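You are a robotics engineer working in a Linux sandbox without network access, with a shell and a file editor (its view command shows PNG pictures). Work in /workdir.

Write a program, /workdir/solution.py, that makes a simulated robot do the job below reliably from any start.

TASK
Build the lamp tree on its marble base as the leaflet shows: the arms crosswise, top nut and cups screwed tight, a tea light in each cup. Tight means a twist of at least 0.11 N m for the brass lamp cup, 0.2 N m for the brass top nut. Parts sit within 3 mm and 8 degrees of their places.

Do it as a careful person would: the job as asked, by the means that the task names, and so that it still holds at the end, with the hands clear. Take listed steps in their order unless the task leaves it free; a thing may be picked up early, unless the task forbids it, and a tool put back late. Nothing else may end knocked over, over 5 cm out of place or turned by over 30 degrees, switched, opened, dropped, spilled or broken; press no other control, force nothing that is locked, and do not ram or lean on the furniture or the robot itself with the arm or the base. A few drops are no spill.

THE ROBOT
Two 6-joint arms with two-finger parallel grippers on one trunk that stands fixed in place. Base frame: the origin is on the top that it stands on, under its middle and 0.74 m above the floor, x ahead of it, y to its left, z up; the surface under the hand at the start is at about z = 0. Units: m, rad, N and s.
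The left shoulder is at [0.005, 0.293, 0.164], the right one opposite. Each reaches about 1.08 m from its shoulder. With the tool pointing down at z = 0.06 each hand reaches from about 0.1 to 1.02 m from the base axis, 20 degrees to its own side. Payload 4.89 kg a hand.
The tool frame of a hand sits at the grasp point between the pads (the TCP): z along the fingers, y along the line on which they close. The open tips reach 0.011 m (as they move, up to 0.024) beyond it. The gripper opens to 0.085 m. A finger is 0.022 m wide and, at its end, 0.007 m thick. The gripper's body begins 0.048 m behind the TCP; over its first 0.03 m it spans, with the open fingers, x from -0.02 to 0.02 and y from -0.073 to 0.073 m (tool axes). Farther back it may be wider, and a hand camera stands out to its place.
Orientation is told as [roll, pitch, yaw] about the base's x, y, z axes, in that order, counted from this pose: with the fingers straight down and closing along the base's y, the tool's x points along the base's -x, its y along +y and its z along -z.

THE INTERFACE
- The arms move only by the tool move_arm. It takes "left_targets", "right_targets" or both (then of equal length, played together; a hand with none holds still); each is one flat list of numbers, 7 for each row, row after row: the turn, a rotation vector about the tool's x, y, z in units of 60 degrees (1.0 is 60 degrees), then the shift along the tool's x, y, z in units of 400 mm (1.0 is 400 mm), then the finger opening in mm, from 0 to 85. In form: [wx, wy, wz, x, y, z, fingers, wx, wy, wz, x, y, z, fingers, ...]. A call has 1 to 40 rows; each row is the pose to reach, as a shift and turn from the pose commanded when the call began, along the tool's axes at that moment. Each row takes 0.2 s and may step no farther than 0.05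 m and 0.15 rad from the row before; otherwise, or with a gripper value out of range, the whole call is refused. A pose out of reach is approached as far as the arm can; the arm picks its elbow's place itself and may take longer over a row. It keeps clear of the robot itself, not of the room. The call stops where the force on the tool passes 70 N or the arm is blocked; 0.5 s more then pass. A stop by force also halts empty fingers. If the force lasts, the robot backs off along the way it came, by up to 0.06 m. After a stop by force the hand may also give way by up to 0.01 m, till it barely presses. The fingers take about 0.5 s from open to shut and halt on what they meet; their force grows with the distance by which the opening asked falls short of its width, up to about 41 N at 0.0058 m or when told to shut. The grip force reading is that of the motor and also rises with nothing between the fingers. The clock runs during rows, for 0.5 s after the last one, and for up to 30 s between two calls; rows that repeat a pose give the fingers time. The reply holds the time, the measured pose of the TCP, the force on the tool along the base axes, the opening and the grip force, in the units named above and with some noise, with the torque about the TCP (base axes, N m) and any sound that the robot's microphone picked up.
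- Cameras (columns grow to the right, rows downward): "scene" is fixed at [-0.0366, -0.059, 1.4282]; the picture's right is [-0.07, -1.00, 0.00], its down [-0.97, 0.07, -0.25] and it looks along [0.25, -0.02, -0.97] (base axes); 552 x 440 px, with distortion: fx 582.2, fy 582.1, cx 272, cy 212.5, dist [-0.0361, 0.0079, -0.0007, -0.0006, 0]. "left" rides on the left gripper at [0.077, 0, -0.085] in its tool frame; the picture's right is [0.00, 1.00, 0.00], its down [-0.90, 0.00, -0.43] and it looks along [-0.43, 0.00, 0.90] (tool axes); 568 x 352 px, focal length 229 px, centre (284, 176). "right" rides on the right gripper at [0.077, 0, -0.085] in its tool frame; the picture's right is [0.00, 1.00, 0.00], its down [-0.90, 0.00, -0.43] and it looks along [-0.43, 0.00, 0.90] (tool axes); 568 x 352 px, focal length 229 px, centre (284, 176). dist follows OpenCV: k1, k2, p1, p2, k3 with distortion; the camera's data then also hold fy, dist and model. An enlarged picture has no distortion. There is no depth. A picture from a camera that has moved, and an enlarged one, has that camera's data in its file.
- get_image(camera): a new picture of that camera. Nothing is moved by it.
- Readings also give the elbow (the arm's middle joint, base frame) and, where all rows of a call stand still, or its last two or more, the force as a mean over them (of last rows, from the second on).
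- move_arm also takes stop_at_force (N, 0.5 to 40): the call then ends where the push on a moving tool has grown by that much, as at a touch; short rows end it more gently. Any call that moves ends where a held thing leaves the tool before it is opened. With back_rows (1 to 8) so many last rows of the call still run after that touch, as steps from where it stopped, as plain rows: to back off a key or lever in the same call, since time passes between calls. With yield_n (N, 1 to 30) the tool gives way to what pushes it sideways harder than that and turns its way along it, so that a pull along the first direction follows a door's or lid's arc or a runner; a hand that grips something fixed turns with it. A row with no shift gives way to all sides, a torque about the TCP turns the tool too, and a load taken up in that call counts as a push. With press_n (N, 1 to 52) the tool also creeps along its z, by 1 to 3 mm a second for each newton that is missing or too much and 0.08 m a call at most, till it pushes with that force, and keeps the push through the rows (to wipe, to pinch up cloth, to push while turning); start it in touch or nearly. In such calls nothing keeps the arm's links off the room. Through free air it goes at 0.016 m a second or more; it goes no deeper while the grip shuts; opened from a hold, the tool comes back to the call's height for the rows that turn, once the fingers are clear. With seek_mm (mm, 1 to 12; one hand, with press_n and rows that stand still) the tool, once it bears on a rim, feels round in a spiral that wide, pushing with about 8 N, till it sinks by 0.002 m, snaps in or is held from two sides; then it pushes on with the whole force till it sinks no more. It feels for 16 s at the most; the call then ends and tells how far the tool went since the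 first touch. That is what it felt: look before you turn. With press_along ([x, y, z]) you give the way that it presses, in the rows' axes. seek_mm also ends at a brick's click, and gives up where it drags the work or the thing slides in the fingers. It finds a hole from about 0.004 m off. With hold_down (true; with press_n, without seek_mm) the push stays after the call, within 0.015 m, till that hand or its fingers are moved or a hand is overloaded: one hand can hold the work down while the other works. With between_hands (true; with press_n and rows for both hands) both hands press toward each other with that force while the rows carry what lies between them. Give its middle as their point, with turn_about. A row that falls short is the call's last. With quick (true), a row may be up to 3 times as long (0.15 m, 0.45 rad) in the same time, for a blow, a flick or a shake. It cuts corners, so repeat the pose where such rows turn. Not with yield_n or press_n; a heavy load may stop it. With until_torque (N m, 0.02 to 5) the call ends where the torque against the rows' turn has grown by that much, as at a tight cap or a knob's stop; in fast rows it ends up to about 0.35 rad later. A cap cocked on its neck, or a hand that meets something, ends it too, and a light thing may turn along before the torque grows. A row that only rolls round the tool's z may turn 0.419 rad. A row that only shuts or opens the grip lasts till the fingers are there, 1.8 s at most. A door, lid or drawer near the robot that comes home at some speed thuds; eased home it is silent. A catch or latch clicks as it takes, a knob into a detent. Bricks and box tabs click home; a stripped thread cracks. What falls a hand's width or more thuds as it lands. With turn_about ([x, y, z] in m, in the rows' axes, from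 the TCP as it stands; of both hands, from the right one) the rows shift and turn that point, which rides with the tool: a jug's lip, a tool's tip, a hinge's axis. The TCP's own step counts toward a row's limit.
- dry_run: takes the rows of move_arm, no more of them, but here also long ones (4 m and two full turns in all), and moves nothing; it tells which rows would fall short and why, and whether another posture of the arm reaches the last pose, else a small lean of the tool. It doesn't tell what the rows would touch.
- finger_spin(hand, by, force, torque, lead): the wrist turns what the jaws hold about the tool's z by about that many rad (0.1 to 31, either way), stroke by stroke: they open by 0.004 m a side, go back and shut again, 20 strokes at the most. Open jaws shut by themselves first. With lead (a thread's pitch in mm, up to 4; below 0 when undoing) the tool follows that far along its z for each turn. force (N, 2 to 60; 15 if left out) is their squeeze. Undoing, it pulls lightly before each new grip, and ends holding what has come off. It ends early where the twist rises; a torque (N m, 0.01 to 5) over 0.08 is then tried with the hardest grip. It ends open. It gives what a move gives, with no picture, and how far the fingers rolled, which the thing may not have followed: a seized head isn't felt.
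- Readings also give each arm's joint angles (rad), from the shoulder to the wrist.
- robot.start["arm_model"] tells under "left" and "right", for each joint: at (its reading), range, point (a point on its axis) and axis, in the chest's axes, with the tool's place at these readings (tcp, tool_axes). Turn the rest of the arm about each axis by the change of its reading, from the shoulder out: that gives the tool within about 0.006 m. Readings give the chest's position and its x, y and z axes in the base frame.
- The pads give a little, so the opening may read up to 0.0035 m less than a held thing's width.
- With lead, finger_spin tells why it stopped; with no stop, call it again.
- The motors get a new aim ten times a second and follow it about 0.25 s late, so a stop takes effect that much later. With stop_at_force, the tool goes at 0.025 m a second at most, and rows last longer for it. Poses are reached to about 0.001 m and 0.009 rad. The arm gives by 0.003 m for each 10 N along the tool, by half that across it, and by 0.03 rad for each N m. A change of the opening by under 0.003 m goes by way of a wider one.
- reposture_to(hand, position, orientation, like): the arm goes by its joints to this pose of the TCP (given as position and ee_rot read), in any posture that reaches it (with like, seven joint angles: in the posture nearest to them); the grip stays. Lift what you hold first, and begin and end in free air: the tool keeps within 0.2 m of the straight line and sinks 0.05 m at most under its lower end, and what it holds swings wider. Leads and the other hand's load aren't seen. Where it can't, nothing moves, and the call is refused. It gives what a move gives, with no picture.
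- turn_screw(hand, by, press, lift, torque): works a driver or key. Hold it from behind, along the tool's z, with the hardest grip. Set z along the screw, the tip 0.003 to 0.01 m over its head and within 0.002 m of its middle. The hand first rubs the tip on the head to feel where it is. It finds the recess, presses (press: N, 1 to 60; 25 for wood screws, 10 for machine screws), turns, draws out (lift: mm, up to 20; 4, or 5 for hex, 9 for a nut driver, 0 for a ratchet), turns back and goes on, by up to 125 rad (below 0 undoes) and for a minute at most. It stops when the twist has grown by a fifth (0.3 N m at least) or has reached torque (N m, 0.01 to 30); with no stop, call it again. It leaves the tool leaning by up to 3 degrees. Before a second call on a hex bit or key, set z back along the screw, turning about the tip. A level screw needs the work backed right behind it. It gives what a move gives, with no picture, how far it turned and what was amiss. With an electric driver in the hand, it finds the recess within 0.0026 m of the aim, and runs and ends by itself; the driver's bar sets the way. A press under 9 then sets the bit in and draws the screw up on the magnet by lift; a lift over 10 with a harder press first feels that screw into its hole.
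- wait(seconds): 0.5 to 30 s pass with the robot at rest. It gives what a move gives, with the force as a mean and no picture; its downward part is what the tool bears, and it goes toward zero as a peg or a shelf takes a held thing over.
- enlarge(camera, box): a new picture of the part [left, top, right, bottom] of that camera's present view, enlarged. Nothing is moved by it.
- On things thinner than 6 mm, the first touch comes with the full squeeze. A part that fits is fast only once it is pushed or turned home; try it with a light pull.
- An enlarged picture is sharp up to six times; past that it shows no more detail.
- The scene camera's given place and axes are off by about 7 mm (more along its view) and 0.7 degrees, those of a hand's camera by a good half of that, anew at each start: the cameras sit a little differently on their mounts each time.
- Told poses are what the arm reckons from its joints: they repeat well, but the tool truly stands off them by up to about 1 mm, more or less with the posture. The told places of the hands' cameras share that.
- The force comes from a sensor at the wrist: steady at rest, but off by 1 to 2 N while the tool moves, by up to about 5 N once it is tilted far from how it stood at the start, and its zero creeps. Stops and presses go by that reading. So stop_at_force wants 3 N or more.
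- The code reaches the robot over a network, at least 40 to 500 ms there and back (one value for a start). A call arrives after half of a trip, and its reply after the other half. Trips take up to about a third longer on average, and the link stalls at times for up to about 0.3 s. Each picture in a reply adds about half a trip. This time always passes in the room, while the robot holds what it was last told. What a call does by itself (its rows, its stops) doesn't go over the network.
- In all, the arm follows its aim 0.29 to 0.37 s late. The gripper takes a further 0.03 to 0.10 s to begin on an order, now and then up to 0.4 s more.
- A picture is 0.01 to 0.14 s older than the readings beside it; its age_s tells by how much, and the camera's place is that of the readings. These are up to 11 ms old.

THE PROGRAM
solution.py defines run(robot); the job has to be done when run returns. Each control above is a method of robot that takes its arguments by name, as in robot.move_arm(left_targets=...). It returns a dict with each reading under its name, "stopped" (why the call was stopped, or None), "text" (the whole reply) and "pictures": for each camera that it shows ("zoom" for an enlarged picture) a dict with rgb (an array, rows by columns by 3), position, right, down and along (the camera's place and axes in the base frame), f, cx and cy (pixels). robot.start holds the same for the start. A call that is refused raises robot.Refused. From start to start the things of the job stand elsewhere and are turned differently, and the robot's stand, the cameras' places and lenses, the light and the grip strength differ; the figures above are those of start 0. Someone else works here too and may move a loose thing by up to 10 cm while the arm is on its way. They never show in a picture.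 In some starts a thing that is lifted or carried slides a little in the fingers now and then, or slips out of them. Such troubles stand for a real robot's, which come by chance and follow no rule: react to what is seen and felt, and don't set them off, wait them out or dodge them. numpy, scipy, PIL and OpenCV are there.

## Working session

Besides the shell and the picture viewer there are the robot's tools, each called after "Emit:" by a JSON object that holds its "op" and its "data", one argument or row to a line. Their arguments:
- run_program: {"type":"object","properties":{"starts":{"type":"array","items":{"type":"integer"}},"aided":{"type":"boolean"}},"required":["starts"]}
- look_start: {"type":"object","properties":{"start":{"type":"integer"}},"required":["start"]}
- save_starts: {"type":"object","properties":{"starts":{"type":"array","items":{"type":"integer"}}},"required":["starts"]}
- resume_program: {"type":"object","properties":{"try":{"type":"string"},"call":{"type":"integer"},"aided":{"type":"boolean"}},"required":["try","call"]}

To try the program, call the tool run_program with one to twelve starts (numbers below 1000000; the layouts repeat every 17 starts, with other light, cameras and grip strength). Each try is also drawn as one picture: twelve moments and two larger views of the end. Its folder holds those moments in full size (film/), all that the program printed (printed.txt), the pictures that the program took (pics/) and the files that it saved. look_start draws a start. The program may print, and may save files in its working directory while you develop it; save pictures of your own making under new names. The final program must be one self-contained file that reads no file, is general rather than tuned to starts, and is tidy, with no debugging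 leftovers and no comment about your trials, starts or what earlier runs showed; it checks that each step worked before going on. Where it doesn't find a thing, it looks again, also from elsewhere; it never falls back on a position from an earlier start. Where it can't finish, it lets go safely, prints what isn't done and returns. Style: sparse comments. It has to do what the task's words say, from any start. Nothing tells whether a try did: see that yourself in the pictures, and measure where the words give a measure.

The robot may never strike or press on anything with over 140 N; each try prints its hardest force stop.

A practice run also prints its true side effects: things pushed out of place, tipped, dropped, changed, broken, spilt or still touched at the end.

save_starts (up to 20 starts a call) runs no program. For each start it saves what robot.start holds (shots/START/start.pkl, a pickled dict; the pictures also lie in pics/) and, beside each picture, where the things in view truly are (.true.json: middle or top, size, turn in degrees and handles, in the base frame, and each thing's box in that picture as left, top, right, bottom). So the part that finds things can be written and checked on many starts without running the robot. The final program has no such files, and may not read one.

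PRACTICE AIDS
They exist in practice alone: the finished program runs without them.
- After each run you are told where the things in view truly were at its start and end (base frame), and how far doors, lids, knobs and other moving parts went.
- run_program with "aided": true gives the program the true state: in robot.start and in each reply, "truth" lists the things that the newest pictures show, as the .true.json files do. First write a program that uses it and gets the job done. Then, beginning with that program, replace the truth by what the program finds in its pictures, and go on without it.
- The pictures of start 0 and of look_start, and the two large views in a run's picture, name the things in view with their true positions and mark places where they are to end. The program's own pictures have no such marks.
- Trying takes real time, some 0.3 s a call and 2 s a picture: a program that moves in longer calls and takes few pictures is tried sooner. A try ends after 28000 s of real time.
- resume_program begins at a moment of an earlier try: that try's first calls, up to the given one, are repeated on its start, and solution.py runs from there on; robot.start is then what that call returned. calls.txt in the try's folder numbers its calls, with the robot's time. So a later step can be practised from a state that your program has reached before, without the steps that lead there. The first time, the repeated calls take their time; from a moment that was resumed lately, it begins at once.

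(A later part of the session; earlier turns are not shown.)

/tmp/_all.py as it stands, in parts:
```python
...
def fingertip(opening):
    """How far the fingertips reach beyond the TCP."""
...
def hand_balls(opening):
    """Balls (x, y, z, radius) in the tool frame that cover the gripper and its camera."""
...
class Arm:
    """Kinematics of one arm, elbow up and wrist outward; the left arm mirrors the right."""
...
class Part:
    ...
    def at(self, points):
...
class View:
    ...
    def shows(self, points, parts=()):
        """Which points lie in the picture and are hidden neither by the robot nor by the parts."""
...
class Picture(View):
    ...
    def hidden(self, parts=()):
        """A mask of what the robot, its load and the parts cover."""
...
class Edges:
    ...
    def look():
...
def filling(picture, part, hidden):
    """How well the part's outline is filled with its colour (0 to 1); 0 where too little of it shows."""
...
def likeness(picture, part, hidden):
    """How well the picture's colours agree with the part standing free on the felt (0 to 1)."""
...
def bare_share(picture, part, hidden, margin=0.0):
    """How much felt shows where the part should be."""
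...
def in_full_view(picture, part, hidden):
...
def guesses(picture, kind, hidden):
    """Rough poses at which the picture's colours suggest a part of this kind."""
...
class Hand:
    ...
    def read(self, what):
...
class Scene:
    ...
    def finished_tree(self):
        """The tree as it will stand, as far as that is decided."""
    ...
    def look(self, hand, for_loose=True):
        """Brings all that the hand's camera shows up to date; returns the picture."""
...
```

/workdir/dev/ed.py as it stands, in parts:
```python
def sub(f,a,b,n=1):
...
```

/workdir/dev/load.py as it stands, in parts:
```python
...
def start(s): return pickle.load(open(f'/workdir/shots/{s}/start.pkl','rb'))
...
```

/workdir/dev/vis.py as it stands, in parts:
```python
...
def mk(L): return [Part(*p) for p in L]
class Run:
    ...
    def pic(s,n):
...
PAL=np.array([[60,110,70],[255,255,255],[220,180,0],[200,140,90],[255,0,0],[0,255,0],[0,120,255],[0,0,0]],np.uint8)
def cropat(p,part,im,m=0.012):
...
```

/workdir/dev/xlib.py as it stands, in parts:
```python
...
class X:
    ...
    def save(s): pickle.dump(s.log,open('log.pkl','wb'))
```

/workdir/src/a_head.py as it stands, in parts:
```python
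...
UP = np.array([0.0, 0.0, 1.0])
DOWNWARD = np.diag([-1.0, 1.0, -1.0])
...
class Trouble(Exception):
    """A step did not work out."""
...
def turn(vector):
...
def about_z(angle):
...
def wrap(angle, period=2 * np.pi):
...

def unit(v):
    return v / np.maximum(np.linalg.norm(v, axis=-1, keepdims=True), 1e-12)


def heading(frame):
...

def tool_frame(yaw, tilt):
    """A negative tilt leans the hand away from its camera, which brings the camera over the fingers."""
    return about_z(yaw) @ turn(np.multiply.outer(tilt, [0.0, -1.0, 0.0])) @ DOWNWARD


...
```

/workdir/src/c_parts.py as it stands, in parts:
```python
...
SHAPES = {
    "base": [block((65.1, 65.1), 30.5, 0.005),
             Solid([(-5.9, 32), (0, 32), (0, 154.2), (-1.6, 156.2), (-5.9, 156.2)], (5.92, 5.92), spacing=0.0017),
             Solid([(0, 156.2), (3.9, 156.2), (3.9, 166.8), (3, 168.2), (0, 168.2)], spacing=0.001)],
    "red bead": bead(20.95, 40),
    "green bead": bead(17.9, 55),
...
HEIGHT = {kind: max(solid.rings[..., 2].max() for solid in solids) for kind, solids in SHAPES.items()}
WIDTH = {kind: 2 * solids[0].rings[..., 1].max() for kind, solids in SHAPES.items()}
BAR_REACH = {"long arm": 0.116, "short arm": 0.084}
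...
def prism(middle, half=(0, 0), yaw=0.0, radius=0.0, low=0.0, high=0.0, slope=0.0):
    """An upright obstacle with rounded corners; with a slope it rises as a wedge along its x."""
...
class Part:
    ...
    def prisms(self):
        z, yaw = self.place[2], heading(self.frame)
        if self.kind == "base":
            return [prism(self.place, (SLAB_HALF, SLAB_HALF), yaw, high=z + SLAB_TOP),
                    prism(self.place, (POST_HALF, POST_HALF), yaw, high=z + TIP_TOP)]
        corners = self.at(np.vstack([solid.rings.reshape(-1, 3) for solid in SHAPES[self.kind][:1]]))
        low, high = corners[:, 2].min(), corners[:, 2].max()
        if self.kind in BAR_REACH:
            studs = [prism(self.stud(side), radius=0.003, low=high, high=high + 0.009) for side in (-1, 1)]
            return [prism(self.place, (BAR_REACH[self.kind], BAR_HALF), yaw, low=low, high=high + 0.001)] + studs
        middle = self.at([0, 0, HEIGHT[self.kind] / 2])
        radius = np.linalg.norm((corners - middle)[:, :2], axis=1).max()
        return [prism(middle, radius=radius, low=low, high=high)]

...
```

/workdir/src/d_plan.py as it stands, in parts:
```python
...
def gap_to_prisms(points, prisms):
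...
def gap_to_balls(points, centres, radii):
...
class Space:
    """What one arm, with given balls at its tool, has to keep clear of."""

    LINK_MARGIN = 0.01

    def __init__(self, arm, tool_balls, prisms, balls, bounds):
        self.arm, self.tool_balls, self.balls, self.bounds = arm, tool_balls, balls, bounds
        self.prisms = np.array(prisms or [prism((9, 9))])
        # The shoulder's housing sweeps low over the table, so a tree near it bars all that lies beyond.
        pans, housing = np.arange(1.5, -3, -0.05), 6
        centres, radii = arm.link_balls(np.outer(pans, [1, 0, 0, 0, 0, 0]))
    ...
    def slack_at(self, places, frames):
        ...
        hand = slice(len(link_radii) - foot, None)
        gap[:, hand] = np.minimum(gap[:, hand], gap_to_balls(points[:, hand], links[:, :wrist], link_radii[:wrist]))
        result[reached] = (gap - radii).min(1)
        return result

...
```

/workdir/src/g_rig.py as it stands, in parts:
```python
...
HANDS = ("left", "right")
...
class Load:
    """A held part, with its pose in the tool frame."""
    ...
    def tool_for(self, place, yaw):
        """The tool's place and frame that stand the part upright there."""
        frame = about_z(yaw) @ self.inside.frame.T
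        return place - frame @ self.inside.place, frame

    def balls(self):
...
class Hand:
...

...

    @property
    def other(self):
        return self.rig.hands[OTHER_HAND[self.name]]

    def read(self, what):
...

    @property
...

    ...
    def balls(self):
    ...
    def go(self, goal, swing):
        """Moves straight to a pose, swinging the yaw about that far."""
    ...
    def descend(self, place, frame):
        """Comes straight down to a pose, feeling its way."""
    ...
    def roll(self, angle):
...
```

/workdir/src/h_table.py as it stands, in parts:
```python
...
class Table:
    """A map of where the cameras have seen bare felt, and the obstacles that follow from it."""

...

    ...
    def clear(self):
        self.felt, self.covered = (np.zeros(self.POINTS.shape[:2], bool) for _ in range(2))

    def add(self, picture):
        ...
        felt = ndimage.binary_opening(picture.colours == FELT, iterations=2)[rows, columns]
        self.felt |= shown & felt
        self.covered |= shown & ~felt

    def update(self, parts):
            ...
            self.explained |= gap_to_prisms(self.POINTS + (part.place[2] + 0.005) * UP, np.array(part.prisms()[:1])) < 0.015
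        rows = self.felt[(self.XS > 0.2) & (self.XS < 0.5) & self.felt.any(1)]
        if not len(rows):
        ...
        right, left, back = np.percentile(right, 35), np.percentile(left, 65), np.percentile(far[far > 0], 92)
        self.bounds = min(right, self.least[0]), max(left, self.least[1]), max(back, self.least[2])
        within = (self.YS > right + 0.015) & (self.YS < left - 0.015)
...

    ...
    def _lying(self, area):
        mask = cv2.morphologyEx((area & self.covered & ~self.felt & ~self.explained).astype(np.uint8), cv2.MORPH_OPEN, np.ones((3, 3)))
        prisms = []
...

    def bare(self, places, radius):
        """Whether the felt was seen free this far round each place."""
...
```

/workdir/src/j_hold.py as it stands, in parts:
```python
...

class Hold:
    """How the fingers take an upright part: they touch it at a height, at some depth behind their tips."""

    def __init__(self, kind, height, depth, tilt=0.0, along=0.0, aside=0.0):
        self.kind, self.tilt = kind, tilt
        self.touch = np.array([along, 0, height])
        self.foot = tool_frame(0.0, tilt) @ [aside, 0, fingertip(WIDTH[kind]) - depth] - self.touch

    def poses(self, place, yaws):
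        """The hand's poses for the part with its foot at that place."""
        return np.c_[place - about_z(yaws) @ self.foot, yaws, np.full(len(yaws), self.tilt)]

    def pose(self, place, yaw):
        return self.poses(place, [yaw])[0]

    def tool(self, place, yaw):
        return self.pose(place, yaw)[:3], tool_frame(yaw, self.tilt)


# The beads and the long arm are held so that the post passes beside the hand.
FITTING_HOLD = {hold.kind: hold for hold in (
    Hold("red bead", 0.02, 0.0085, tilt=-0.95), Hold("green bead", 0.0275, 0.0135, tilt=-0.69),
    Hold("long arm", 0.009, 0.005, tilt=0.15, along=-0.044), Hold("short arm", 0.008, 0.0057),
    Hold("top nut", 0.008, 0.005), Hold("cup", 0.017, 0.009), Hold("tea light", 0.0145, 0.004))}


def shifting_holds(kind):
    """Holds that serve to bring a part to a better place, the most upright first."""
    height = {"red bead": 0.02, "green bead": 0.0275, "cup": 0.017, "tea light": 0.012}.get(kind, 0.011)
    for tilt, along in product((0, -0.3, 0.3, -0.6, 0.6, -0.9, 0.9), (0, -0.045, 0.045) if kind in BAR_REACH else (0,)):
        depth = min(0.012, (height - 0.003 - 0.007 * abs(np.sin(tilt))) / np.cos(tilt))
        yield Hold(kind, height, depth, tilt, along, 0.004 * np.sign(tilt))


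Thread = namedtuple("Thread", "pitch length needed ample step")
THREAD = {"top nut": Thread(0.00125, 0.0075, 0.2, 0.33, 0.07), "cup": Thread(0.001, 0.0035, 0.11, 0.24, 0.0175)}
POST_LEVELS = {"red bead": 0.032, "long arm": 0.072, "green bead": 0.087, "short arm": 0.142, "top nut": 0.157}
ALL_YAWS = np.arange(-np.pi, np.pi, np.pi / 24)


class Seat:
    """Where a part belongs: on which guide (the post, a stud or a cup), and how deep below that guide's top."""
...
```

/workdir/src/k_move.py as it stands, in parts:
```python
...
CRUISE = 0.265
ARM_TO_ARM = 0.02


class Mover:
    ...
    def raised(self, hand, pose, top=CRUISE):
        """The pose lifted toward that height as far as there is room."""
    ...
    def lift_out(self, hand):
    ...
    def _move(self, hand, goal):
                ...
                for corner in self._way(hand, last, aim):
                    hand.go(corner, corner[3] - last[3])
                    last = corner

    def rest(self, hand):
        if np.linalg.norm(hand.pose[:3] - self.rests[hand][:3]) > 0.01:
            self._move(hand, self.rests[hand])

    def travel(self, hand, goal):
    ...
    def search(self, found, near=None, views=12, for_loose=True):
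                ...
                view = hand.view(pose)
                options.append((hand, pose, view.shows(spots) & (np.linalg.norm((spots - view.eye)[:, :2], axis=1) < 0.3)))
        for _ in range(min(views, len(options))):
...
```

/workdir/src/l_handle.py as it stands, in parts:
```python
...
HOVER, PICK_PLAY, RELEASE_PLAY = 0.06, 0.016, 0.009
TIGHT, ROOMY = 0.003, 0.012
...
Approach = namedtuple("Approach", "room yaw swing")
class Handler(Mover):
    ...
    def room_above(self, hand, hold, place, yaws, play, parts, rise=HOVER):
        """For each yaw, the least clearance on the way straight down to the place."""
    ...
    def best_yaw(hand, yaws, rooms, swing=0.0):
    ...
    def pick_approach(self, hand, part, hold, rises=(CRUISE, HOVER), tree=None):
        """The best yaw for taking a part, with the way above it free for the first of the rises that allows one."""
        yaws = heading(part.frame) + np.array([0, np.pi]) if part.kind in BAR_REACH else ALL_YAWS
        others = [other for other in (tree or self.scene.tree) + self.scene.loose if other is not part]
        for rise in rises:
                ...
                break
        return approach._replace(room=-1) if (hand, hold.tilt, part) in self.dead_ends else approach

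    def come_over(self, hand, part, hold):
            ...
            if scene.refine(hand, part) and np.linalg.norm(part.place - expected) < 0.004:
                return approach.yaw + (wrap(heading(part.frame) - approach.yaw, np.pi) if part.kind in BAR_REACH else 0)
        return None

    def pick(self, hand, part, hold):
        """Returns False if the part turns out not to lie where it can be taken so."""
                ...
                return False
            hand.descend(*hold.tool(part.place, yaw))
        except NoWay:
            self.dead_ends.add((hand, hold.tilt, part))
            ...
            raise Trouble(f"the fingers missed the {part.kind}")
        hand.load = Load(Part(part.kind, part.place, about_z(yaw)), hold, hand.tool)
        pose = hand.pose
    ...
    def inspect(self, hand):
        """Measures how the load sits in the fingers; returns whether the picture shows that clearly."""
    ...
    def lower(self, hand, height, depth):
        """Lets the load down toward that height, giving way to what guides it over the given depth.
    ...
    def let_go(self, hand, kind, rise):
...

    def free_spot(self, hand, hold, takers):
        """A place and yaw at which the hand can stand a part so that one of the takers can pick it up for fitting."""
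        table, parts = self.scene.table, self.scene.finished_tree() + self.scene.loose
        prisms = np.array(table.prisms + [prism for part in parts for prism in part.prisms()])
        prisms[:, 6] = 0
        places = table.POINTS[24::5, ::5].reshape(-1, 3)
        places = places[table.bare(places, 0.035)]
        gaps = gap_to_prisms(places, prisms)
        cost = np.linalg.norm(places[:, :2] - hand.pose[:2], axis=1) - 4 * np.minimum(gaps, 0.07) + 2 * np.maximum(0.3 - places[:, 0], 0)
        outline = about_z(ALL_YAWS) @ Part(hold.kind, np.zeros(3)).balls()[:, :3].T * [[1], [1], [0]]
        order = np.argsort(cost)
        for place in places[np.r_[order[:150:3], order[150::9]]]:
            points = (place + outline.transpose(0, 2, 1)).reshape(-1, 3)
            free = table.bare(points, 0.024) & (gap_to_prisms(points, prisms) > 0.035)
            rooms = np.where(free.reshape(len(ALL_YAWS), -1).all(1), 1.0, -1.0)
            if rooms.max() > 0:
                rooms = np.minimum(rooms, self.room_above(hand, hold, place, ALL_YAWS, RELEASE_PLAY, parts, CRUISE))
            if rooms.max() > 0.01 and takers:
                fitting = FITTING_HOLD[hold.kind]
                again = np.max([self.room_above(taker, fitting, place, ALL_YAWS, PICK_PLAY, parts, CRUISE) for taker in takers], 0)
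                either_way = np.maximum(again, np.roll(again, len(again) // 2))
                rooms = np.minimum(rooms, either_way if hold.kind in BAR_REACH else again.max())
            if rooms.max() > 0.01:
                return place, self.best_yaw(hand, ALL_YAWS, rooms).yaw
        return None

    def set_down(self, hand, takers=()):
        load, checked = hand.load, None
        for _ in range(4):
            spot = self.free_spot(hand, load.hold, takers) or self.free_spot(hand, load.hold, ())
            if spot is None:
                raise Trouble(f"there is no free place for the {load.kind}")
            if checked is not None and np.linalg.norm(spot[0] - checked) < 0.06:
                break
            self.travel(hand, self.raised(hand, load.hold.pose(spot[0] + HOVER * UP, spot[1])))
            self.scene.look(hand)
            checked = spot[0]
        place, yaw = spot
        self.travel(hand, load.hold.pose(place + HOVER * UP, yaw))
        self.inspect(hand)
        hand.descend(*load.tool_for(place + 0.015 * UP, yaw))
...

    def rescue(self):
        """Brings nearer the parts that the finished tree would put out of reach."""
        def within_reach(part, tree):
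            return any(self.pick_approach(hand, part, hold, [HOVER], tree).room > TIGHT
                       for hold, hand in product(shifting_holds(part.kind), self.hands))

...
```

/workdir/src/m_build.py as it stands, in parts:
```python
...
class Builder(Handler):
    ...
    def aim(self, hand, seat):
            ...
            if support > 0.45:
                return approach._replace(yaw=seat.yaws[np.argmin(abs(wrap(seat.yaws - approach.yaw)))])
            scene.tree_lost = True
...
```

View /tmp/a.png

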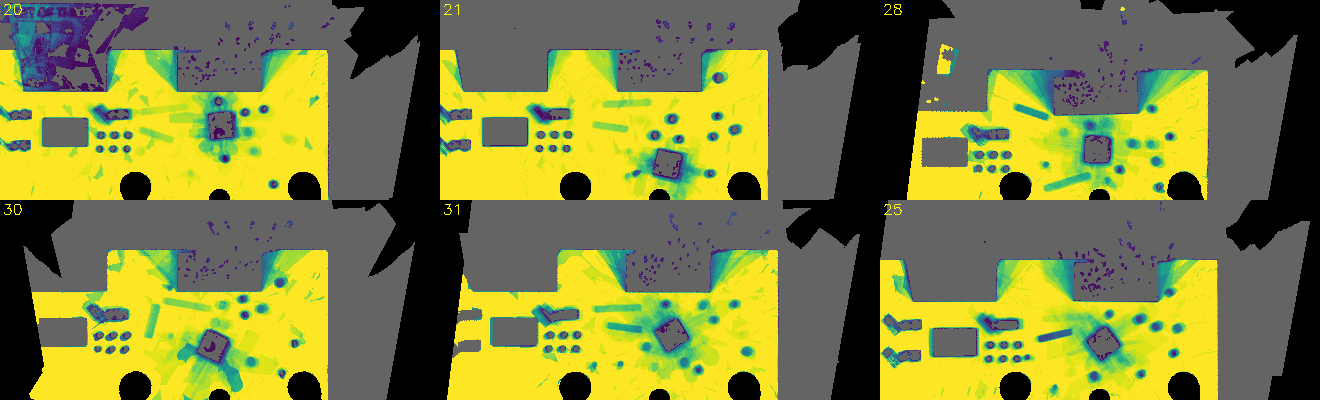

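```bash
cd /workdir && cat > /tmp/t.py <<'E'
exec(open('/workdir/dev/vis.py').read())
from PIL import Image
r=Run('023_start25'); g=Part('green bead',[0.063,0.222,0]); ims=[]
for k,e in r.E.items():
    if e['data']['f']<240 and 19<k<77:
        p=r.pic(k); 
        if p.shows(g.at([[0,0,0.03]])).any():
            hid=p.hidden(mk(e['tree'])); gs=[x for x in guesses(p,'green bead',hid) if np.linalg.norm(x.place-g.place)<0.03]
            print(k,'bare',round(bare_share(p,g,hid),2),'like',round(likeness(p,g,hid),2),'fill',round(filling(p,g,hid),2),'full',in_full_view(p,g,hid),len(gs),p.eye)
            ims.append(np.vstack([cv2.resize(cropat(p,g,im,0.03),(150,150),interpolation=cv2.INTER_NEAREST) for im in (p.raw,PAL[p.colours])]))
r=Run('023_start20'); p=r.pic(91); 
top=np.hstack(ims[:8]); bot=np.hstack([p.raw,np.where(p.hidden(mk(p.e['tree']))[...,None],p.raw//3,PAL[p.colours])])
W=max(top.shape[1],bot.shape[1]); pad=lambda a:np.pad(a,((0,0),(0,W-a.shape[1]),(0,0)))
Image.fromarray(np.vstack([pad(top),pad(bot)])).save('/tmp/a.png')
E
python /tmp/t.py 2>&1 | tail -50
```

```text
20 bare 0.34 like 0.53 fill 0.53 full True 1 [ 0.2792 -0.2476  0.5263]
25 bare 0.6 like 0.33 fill 0.33 full False 0 [0.1781 0.1309 0.3808]
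27 bare 0.39 like 0.47 fill 0.47 full True 0 [ 0.4061 -0.0194  0.3897]
40 bare 0.13 like 0.73 fill 0.73 full False 1 [0.2806 0.1612 0.4803]
45 bare 0.16 like 0.69 fill 0.69 full False 1 [0.4449 0.2412 0.481 ]
47 bare 0.62 like 0.28 fill 0.28 full True 0 [0.1702 0.0309 0.4865]
53 bare 0.18 like 0.69 fill 0.69 full False 1 [0.2792 0.161  0.4806]
58 bare 0.11 like 0.73 fill 0.73 full False 1 [0.4458 0.2412 0.4811]
60 bare 0.64 like 0.27 fill 0.27 full True 0 [0.1705 0.0308 0.4878]
66 bare 0.16 like 0.7 fill 0.7 full False 1 [0.2799 0.1615 0.4805]
73 bare 0.6 like 0.29 fill 0.29 full True 0 [0.1698 0.0315 0.486 ]
75 bare 0.38 like 0.51 fill 0.51 full True 1 [0.4474 0.0789 0.4861]
```

View /tmp/a.png

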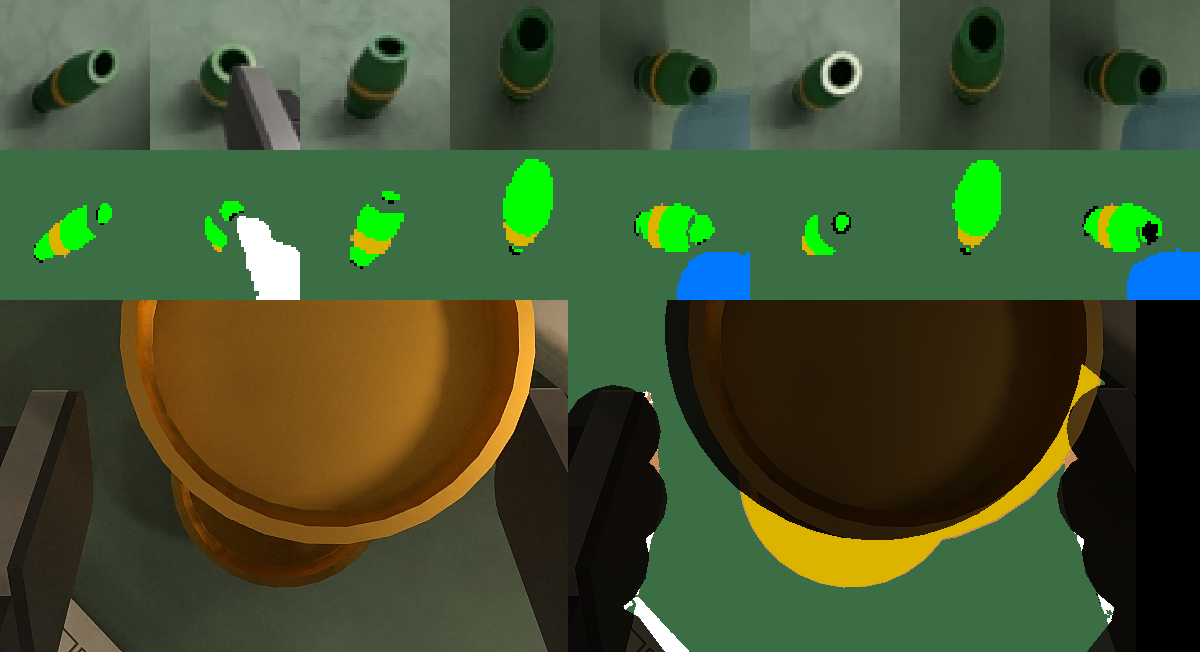

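```bash
cd /workdir && cat > /tmp/e.py <<'E'
exec(open('/workdir/dev/ed.py').read())
def cut(f,a,b,new):
    f='/workdir/'+f; s=open(f).read(); i=s.index(a); j=s.index(b,i) if b else len(s); open(f,'w').write(s[:i]+new+s[j:])
# --- table map
sub('src/h_table.py','''        self.felt, self.covered = (np.zeros(self.POINTS.shape[:2], bool) for _ in range(2))
''','''        self.felt, self.covered = (np.zeros(self.POINTS.shape[:2], int) for _ in range(2))
''')
sub('src/h_table.py','A map of where the cameras have seen bare felt, and','A map of how often the cameras have seen the felt bare or covered, and')
sub('src/h_table.py','''        self.felt |= shown & felt
        self.covered |= shown & ~felt
''','''        self.felt += shown & felt
        self.covered += shown & ~felt
''')
cut('src/h_table.py','        rows = self.felt[(self.XS','        self.bounds = min(right','''        patches = ndimage.label(ndimage.binary_opening(2 * self.felt > self.covered, iterations=2))[0]
        top = patches == 1 + np.argmax(np.bincount(patches.ravel(), minlength=2)[1:])
        rows = top[(self.XS > 0.2) & (self.XS < 0.5) & top.any(1)]
        if not len(rows):
            return
        right, left = self.YS[rows.argmax(1)], self.YS[::-1][rows[:, ::-1].argmax(1)]
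        far = np.where(top.any(0), self.XS[::-1][top[::-1].argmax(0)], 0)
        right, left, back = np.percentile(right, 35), np.percentile(left, 65), np.percentile(far[abs(self.YS) < 0.6], 90)
''')
sub('src/h_table.py','(area & self.covered & ~self.felt & ~self.explained)','(area & (self.covered > 0) & (self.felt == 0) & ~self.explained)')
# --- guard
sub('src/d_plan.py','''        gap[:, hand] = np.minimum(gap[:, hand], gap_to_balls(points[:, hand], links[:, :wrist], link_radii[:wrist]))
''','''        guarded = link_radii[:wrist] + self.HAND_TO_SHOULDER * (np.arange(wrist) < trunk)
        gap[:, hand] = np.minimum(gap[:, hand], gap_to_balls(points[:, hand], links[:, :wrist], guarded))
''')
sub('src/d_plan.py','    LINK_MARGIN = 0.01\n','    LINK_MARGIN, HAND_TO_SHOULDER = 0.01, 0.018\n')
sub('src/k_move.py','ARM_TO_ARM = 0.02\n','ARM_TO_ARM = 0.025\n')
sub('src/k_move.py','''                    hand.go(corner, corner[3] - last[3])
                    last = corner
''','''                    try:
                        hand.go(corner, corner[3] - last[3])
                    except NoWay:
                        hand.go(last, wrap(last[3] - hand.pose[3] - (last[3] - corner[3]) / 2) + (last[3] - corner[3]) / 2)
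                        raise
                    last = corner
''')
sub('src/k_move.py','hand.go(last, wrap(last[3] - hand.pose[3] - (last[3] - corner[3]) / 2) + (last[3] - corner[3]) / 2)','hand.go(last, (last[3] - corner[3]) / 2)')
sub('src/k_move.py','view.shows(spots) & (np','view.shows(spots, self.scene.tree) & (np')
# --- toppled parts
sub('src/a_head.py','''def tool_frame(yaw, tilt):''','''def tipped(yaw, lean):
    return about_z(yaw) @ turn(np.multiply.outer(lean, [0.0, -1.0, 0.0]))


def tool_frame(yaw, tilt):''')
sub('src/a_head.py','''    return about_z(yaw) @ turn(np.multiply.outer(tilt, [0.0, -1.0, 0.0])) @ DOWNWARD''','''    return tipped(yaw, tilt) @ DOWNWARD''')
sub('src/c_parts.py','''    @property
    def upright(self):
        return self.frame[2, 2] > 0.95
''','''    @classmethod
    def resting(cls, kind, middle, frame):
        """A part that lies on the table."""
        part = cls(kind, np.zeros(3), frame)
        part.place = np.r_[middle[:2] - part.middle[:2], -part.lowest]
        return part

    @property
    def middle(self):
        return self.at([0, 0, HEIGHT[self.kind] / 2])

    @property
    def lowest(self):
        return self.at(SHAPES[self.kind][0].rings)[..., 2].min()

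    @property
    def lean(self):
        return np.arccos(np.clip(self.frame[2, 2], -1, 1))

    @property
    def upright(self):
        return self.lean < 0.25
''')
sub('src/c_parts.py','''        middle = self.at([0, 0, HEIGHT[self.kind] / 2])
        radius = np.linalg.norm((corners - middle)[:, :2], axis=1).max()
        return [prism(middle, radius=radius, low=low, high=high)]''','''        radius = np.linalg.norm((corners - self.middle)[:, :2], axis=1).max()
        return [prism(self.middle, radius=radius, low=low, high=high)]''')
cut('src/j_hold.py','class Hold:','Thread = named','''class Hold:
    """How the fingers take a part: they touch it at a height along it, at some depth behind their tips.

    The hand's tilt and the part's lean are those at picking up; both are less by turning at setting down.
    """

    def __init__(self, kind, height, depth, tilt=0.0, along=0.0, aside=0.0, lean=0.0, turning=0.0):
        self.kind, self.tilt, self.lean = kind, tilt, lean
        self.touch = np.array([along, 0, height])
        self.foot = tool_frame(0.0, tilt) @ [aside, 0, fingertip(WIDTH[kind]) - depth] - tipped(0.0, lean) @ self.touch
        self.level = -Part(kind, np.zeros(3), tipped(0.0, lean)).lowest
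        self.turned = Hold(kind, height, depth, tilt - turning, along, aside, lean - turning) if turning else self

    def poses(self, place, yaws):
        """The hand's poses for the part with its foot at that place."""
        return np.c_[place - about_z(yaws) @ self.foot, yaws, np.full(len(yaws), self.tilt)]

    def pose(self, place, yaw):
        return self.poses(place, [yaw])[0]

    def tool(self, place, yaw):
        return self.pose(place, yaw)[:3], tool_frame(yaw, self.tilt)

    def yaws(self, part):
        """The hand's yaws that fit the way the part lies."""
        if self.kind in BAR_REACH:
            return heading(part.frame) + np.array([0, np.pi])
        if abs(np.sin(self.lean)) < 0.2:
            return ALL_YAWS
        return np.arctan2(part.frame[1:2, 2], part.frame[0, 2]) + np.pi * (self.lean > 0)


# The beads and the long arm are held so that the post passes beside the hand.
FITTING_HOLD = {hold.kind: hold for hold in (
    Hold("red bead", 0.02, 0.0085, tilt=-0.95), Hold("green bead", 0.0275, 0.0135, tilt=-0.69),
    Hold("long arm", 0.009, 0.005, tilt=0.15, along=-0.044), Hold("short arm", 0.008, 0.0057),
    Hold("top nut", 0.008, 0.005), Hold("cup", 0.017, 0.009), Hold("tea light", 0.0145, 0.004))}
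# Where each round part is widest: the middle of that band and half its height.
BAND = {"red bead": (0.02, 0.003), "green bead": (0.0275, 0.003), "top nut": (0.007, 0.006), "cup": (0.017, 0.005),
        "tea light": (0.009, 0.008)}
FINGER_HALF, GREATEST_TURN = 0.011, 1.8


def toppled_hold(kind, tilt, lean, turning):
    """The hold that gets most of a toppled part's band between the pads and keeps the fingertips off the table."""
    height, half = BAND[kind]
    aside, depth = np.array(list(product(np.arange(-0.008, 0.0081, 0.001), np.arange(-0.002, 0.0121, 0.001)))).T
    band = np.outer(np.linspace(-half, half, 9), tool_frame(0.0, tilt - lean)[2])
    merit = np.clip(np.minimum(FINGER_HALF - abs(aside + band[:, :1]), depth - band[:, 2:]), 0, 0.005).mean(0)
    for less, clearance in ((0, 0.002), (turning, 0.0)):
        touch = Part.resting(kind, np.zeros(3), tipped(0.0, lean - less)).at([0, 0, height])[2]
        x, _, z = tool_frame(0.0, tilt - less)[2]
        merit -= 2 * np.maximum(clearance - (touch - aside * x - FINGER_HALF * abs(x) + depth * z), 0)
    best = np.argmax(merit)
    return Hold(kind, height, depth[best], tilt, 0.0, aside[best], lean, turning)


def righting_holds(kind, lean):
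    """Holds that bring a toppled part upright, or as near to that as the hand can turn."""
    turning = min(abs(lean), GREATEST_TURN)
    for high, sign in product((0.47, 0.4), (np.sign(lean), -np.sign(lean))):
        high = min(high * turning, 0.78)
        yield toppled_hold(kind, high if sign > 0 else high - turning, sign * abs(lean), sign * turning)


def shifting_holds(part):
    """Holds that serve to stand a part up or to bring it to a better place, the best first."""
    kind, tilts = part.kind, (0, -0.3, 0.3, -0.6, 0.6, -0.9, 0.9)
    if not part.upright:
        yield from righting_holds(kind, part.lean)
        yield from (toppled_hold(kind, tilt, sign * part.lean, 0.0) for tilt, sign in product(tilts, (1, -1)))
        return
    height = {"red bead": 0.02, "green bead": 0.0275, "cup": 0.017, "tea light": 0.012}.get(kind, 0.011)
    for tilt, along in product(tilts, (0, -0.045, 0.045) if kind in BAR_REACH else (0,)):
        depth = min(0.012, (height - 0.003 - 0.007 * abs(np.sin(tilt))) / np.cos(tilt))
        yield Hold(kind, height, depth, tilt, along, 0.004 * np.sign(tilt))


''')
sub('src/j_hold.py','ALL_YAWS = np.arange(-np.pi, np.pi, np.pi / 24)\n','')
sub('src/j_hold.py','class Hold:','ALL_YAWS = np.arange(-np.pi, np.pi, np.pi / 24)\n\n\nclass Hold:')
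sub('src/g_rig.py','''        """The tool's place and frame that stand the part upright there."""
        frame = about_z(yaw) @ self.inside.frame.T''','''        """The tool's place and frame for setting the part down there."""
        frame = tipped(yaw, self.hold.lean) @ self.inside.frame.T''')
sub('src/l_handle.py','''        yaws = heading(part.frame) + np.array([0, np.pi]) if part.kind in BAR_REACH else ALL_YAWS
        others =''','''        yaws = hold.yaws(part)
        if (hand, hold.tilt, part) in self.dead_ends or abs(abs(hold.lean) - part.lean) > 0.3:
            return Approach(-1, yaws[0], 0.0)
        others =''')
sub('src/l_handle.py','return approach._replace(room=-1) if (hand, hold.tilt, part) in self.dead_ends else approach','return approach')
sub('src/l_handle.py','''                return approach.yaw + (wrap(heading(part.frame) - approach.yaw, np.pi) if part.kind in BAR_REACH else 0)
''','''                return nearest_angle(hold.yaws(part), approach.yaw)
''')
sub('src/a_head.py','''def unit(v):''','''def nearest_angle(angles, wanted):
    return angles[np.argmin(abs(wrap(angles - wanted)))]


def unit(v):''')
sub('src/m_build.py','seat.yaws[np.argmin(abs(wrap(seat.yaws - approach.yaw)))]','nearest_angle(seat.yaws, approach.yaw)')
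sub('src/l_handle.py','''            hand.descend(*hold.tool(part.place, yaw))
''','''            held = Part.resting(part.kind, part.middle, tipped(yaw, hold.lean))
            hand.descend(*hold.tool(held.place, yaw))
''')
sub('src/l_handle.py','hand.load = Load(Part(part.kind, part.place, about_z(yaw)), hold, hand.tool)','hand.load = Load(held, hold.turned, hand.tool)')
cut('src/l_handle.py','    def free_spot','    def rescue','''    def free_spot(self, hand, hold, takers):
        """A place and yaw at which the hand can set a part down so that one of the takers can go on with it."""
        table, parts = self.scene.table, self.scene.finished_tree() + self.scene.loose
        prisms = np.array(table.prisms + [prism for part in parts for prism in part.prisms()])
        prisms[:, 6] = 0
        places = table.POINTS[24::5, ::5].reshape(-1, 3)
        places = places[table.bare(places, 0.035)]
        gaps = gap_to_prisms(places, prisms)
        cost = np.linalg.norm(places[:, :2] - hand.pose[:2], axis=1) - 4 * np.minimum(gaps, 0.07) + 2 * np.maximum(0.3 - places[:, 0], 0)
        outline = tipped(ALL_YAWS, hold.lean) @ Part(hold.kind, np.zeros(3)).balls()[:, :3].T * [[1], [1], [0]]
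        then = next(righting_holds(hold.kind, hold.lean)) if hold.lean else FITTING_HOLD[hold.kind]
        order = np.argsort(cost)
        for place in places[np.r_[order[:150:3], order[150::9]]] + hold.level * UP:
            points = (place + outline.transpose(0, 2, 1)).reshape(-1, 3)
            free = table.bare(points, 0.024) & (gap_to_prisms(points, prisms) > 0.035)
            rooms = np.where(free.reshape(len(ALL_YAWS), -1).all(1), 1.0, -1.0)
            if rooms.max() > 0:
                rooms = np.minimum(rooms, self.room_above(hand, hold, place, ALL_YAWS, RELEASE_PLAY, parts, CRUISE))
            if rooms.max() > 0.01 and takers:
                again = np.max([self.room_above(taker, then, place, ALL_YAWS, PICK_PLAY, parts, CRUISE) for taker in takers], 0)
                if hold.kind in BAR_REACH:
                    again = np.maximum(again, np.roll(again, len(again) // 2))
                rooms = np.minimum(rooms, again if hold.kind in BAR_REACH or hold.lean else again.max())
            if rooms.max() > 0.01:
                return place, self.best_yaw(hand, ALL_YAWS, rooms).yaw
        return None

    def set_down(self, hand, takers=()):
        load, checked = hand.load, None
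        for _ in range(4):
            spot = self.free_spot(hand, load.hold, takers) or self.free_spot(hand, load.hold, ())
            if spot is None:
                raise Trouble(f"there is no free place for the {load.kind}")
            if checked is not None and np.linalg.norm(spot[0] - checked) < 0.06:
                break
            self.travel(hand, self.raised(hand, load.hold.pose(spot[0] + HOVER * UP, spot[1])))
            self.scene.look(hand)
            checked = spot[0]
        place, yaw = spot
        self.travel(hand, load.hold.pose(place + HOVER * UP, yaw))
        self.inspect(hand)
        hand.descend(*load.tool_for(place + 0.015 * UP, yaw))
        self.lower(hand, place[2], 0.0)
        self.let_go(hand, load.kind, HOVER)
        if load.hold.lean:
            self.scene.last_seen[load.kind] = place
            self.lift_out(hand)
            self.scene.look(hand)
        else:
            self.scene.loose.append(Part(load.kind, place, about_z(yaw)))

    def bring_nearer(self, parts, takers):
        """Moves one of some like parts on toward where a taker can pick it up for fitting; False if no hand can."""
        options = [(rank, hold, part) for part in parts for rank, hold in enumerate(shifting_holds(part))]
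        options.sort(key=lambda option: option[0])
        for (rise, least), (_, hold, part), hand in product(((CRUISE, 0.008), (HOVER, TIGHT)), options, self.hands):
            wanted = self.hands if hold.turned.lean else takers
            if self.pick_approach(hand, part, hold, [rise]).room > least and self.free_spot(hand, hold.turned, wanted):
                if self.pick(hand, part, hold):
                    self.set_down(hand, wanted)
                return True
        return False

''')
sub('src/l_handle.py','product(shifting_holds(part.kind), self.hands)','product(shifting_holds(part), self.hands)')
E
python /tmp/e.py; cat > /tmp/t.py <<'E'
exec(open('/workdir/dev/vis.py').read())
for kind,lean in (('red bead',1.57),('green bead',1.57),('top nut',1.78),('cup',np.pi),('cup',1.57),('cup',.82),('tea light',np.pi),('tea light',1.57)):
    for h in list(righting_holds(kind,lean))[:2]+[toppled_hold(kind,0,lean,0)]:
        o=[]
        for g in (h,h.turned):
            p,F=g.tool(np.array([0,0,g.level]),0.0); tip=fingertip(WIDTH[kind]); c=p+np.array([[-.011,0,tip],[.011,0,tip]])@F.T
            b=hand_balls(WIDTH[kind]+.016); bz=(p+b[:,:3]@F.T)[:,2]-b[:,3]
            o.append(f'tilt {g.tilt:5.2f} lean {g.lean:5.2f} corner {c[:,2].min()*1000:5.1f} body {bz[b[:,3]>=.013].min()*1000:5.1f}')
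        p,F=h.tool(np.zeros(3),0.0); t=F.T@(tipped(0.,h.lean)@h.touch-p)
        print(f'{kind:10s}',' -> '.join(o),f'aside {t[0]*1000:.0f} depth {(tip-t[2])*1000:.0f}')
for n in (20,21,28,30,31,25):
    s=start(n); T=Table([Arm(h,s) for h in HANDS]); T.felt,T.covered=pickle.load(open(f'/tmp/votes{n}.pkl','rb')); T.update([]); print(n,np.round(T.bounds,3),[(round(p[0]-p[3],2),round(p[1]-p[4],2),round(p[1]+p[4],2)) for p in np.array(T.prisms).tolist() if p[8]>0 and abs(p[1])<.5])
E
python /tmp/t.py
```

```text
red bead   tilt  0.74 lean  1.57 corner   5.6 body  22.4 -> tilt -0.83 lean  0.00 corner   8.7 body  37.5 aside -3 depth 8
red bead   tilt -0.83 lean -1.57 corner   9.7 body  38.4 -> tilt  0.74 lean  0.00 corner   4.7 body  21.4 aside -3 depth 8
red bead   tilt  0.00 lean  1.57 corner  15.0 body  52.9 -> tilt  0.00 lean  1.57 corner  15.0 body  52.9 aside -3 depth 6
green bead tilt  0.74 lean  1.57 corner   2.6 body  19.9 -> tilt -0.83 lean  0.00 corner  16.2 body  44.6 aside -3 depth 8
green bead tilt -0.83 lean -1.57 corner   6.6 body  35.0 -> tilt  0.74 lean  0.00 corner  12.2 body  29.5 aside -3 depth 8
green bead tilt  0.00 lean  1.57 corner  11.9 body  49.3 -> tilt  0.00 lean  1.57 corner  11.9 body  49.3 aside -3 depth 6
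top nut    tilt  0.78 lean  1.78 corner   2.6 body  14.8 -> tilt -1.00 lean  0.00 corner   0.0 body  20.9 aside -4 depth 2
top nut    tilt -1.00 lean -1.78 corner   2.3 body  23.2 -> tilt  0.78 lean  0.00 corner   0.7 body  12.9 aside 3 depth 1
top nut    tilt  0.00 lean  1.78 corner   7.6 body  44.3 -> tilt  0.00 lean  1.78 corner   7.6 body  44.3 aside 0 depth 7
cup        tilt  0.78 lean  3.14 corner   1.8 body  12.5 -> tilt -1.02 lean  1.34 corner   5.3 body  23.0 aside 8 depth 3
cup        tilt -1.02 lean -3.14 corner   1.9 body  19.6 -> tilt  0.78 lean -1.34 corner   7.6 body  18.3 aside -8 depth 3
cup        tilt  0.00 lean  3.14 corner   2.0 body  40.2 -> tilt  0.00 lean  3.14 corner   2.0 body  40.2 aside -6 depth 4
cup        tilt  0.74 lean  1.57 corner   7.1 body  23.6 -> tilt -0.83 lean  0.00 corner   4.3 body  33.2 aside -2 depth 9
cup        tilt -0.83 lean -1.57 corner   9.8 body  38.8 -> tilt  0.74 lean  0.00 corner   1.6 body  18.0 aside -2 depth 9
cup        tilt  0.00 lean  1.57 corner  16.5 body  54.7 -> tilt  0.00 lean  1.57 corner  16.5 body  54.7 aside -1 depth 6
cup        tilt  0.39 lean  0.82 corner   5.9 body  44.3 -> tilt -0.43 lean  0.00 corner   4.6 body  42.4 aside -3 depth 10
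cup        tilt -0.43 lean -0.82 corner   8.4 body  46.3 -> tilt  0.39 lean  0.00 corner   2.1 body  40.5 aside -4 depth 10
cup        tilt  0.00 lean  0.82 corner  11.4 body  49.6 -> tilt  0.00 lean  0.82 corner  11.4 body  49.6 aside -2 depth 9
tea light  tilt  0.78 lean  3.14 corner   1.8 body  13.3 -> tilt -1.02 lean  1.34 corner   3.4 body  21.7 aside 6 depth 5
tea light  tilt -1.02 lean -3.14 corner   2.0 body  20.3 -> tilt  0.78 lean -1.34 corner   5.0 body  16.5 aside -6 depth 5
tea light  tilt  0.00 lean  3.14 corner   1.9 body  39.5 -> tilt  0.00 lean  3.14 corner   1.9 body  39.5 aside -5 depth 7
tea light  tilt  0.74 lean  1.57 corner   3.8 body  21.0 -> tilt -0.83 lean  0.00 corner   0.5 body  29.1 aside -5 depth 6
tea light  tilt -0.83 lean -1.57 corner   3.2 body  31.7 -> tilt  0.74 lean  0.00 corner   0.5 body  17.7 aside 5 depth 6
tea light  tilt  0.00 lean  1.57 corner  13.0 body  50.6 -> tilt  0.00 lean  1.57 corner  13.0 body  50.6 aside 0 depth 6
20 [-0.54   1.095  0.745] [(0.54, -0.21, 0.21)]
21 [-0.54   1.095  0.745] [(0.54, -0.21, 0.2)]
28 [-0.54   0.925  0.645] [(0.59, -0.22, -0.21), (0.51, -0.21, -0.2), (0.48, -0.2, -0.2), (0.45, -0.2, -0.19), (0.42, -0.19, 0.23), (0.46, 0.23, 0.24), (0.48, 0.24, 0.25), (0.51, 0.25, 0.25)]
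30 [-0.54   0.885  0.745] [(0.62, -0.22, -0.21), (0.54, -0.21, 0.21)]
31 [-0.59   1.015  0.745] [(0.65, -0.26, -0.26), (0.54, -0.26, 0.16)]
25 [-0.59   1.095  0.7  ] [(0.48, -0.29, 0.13)]
```

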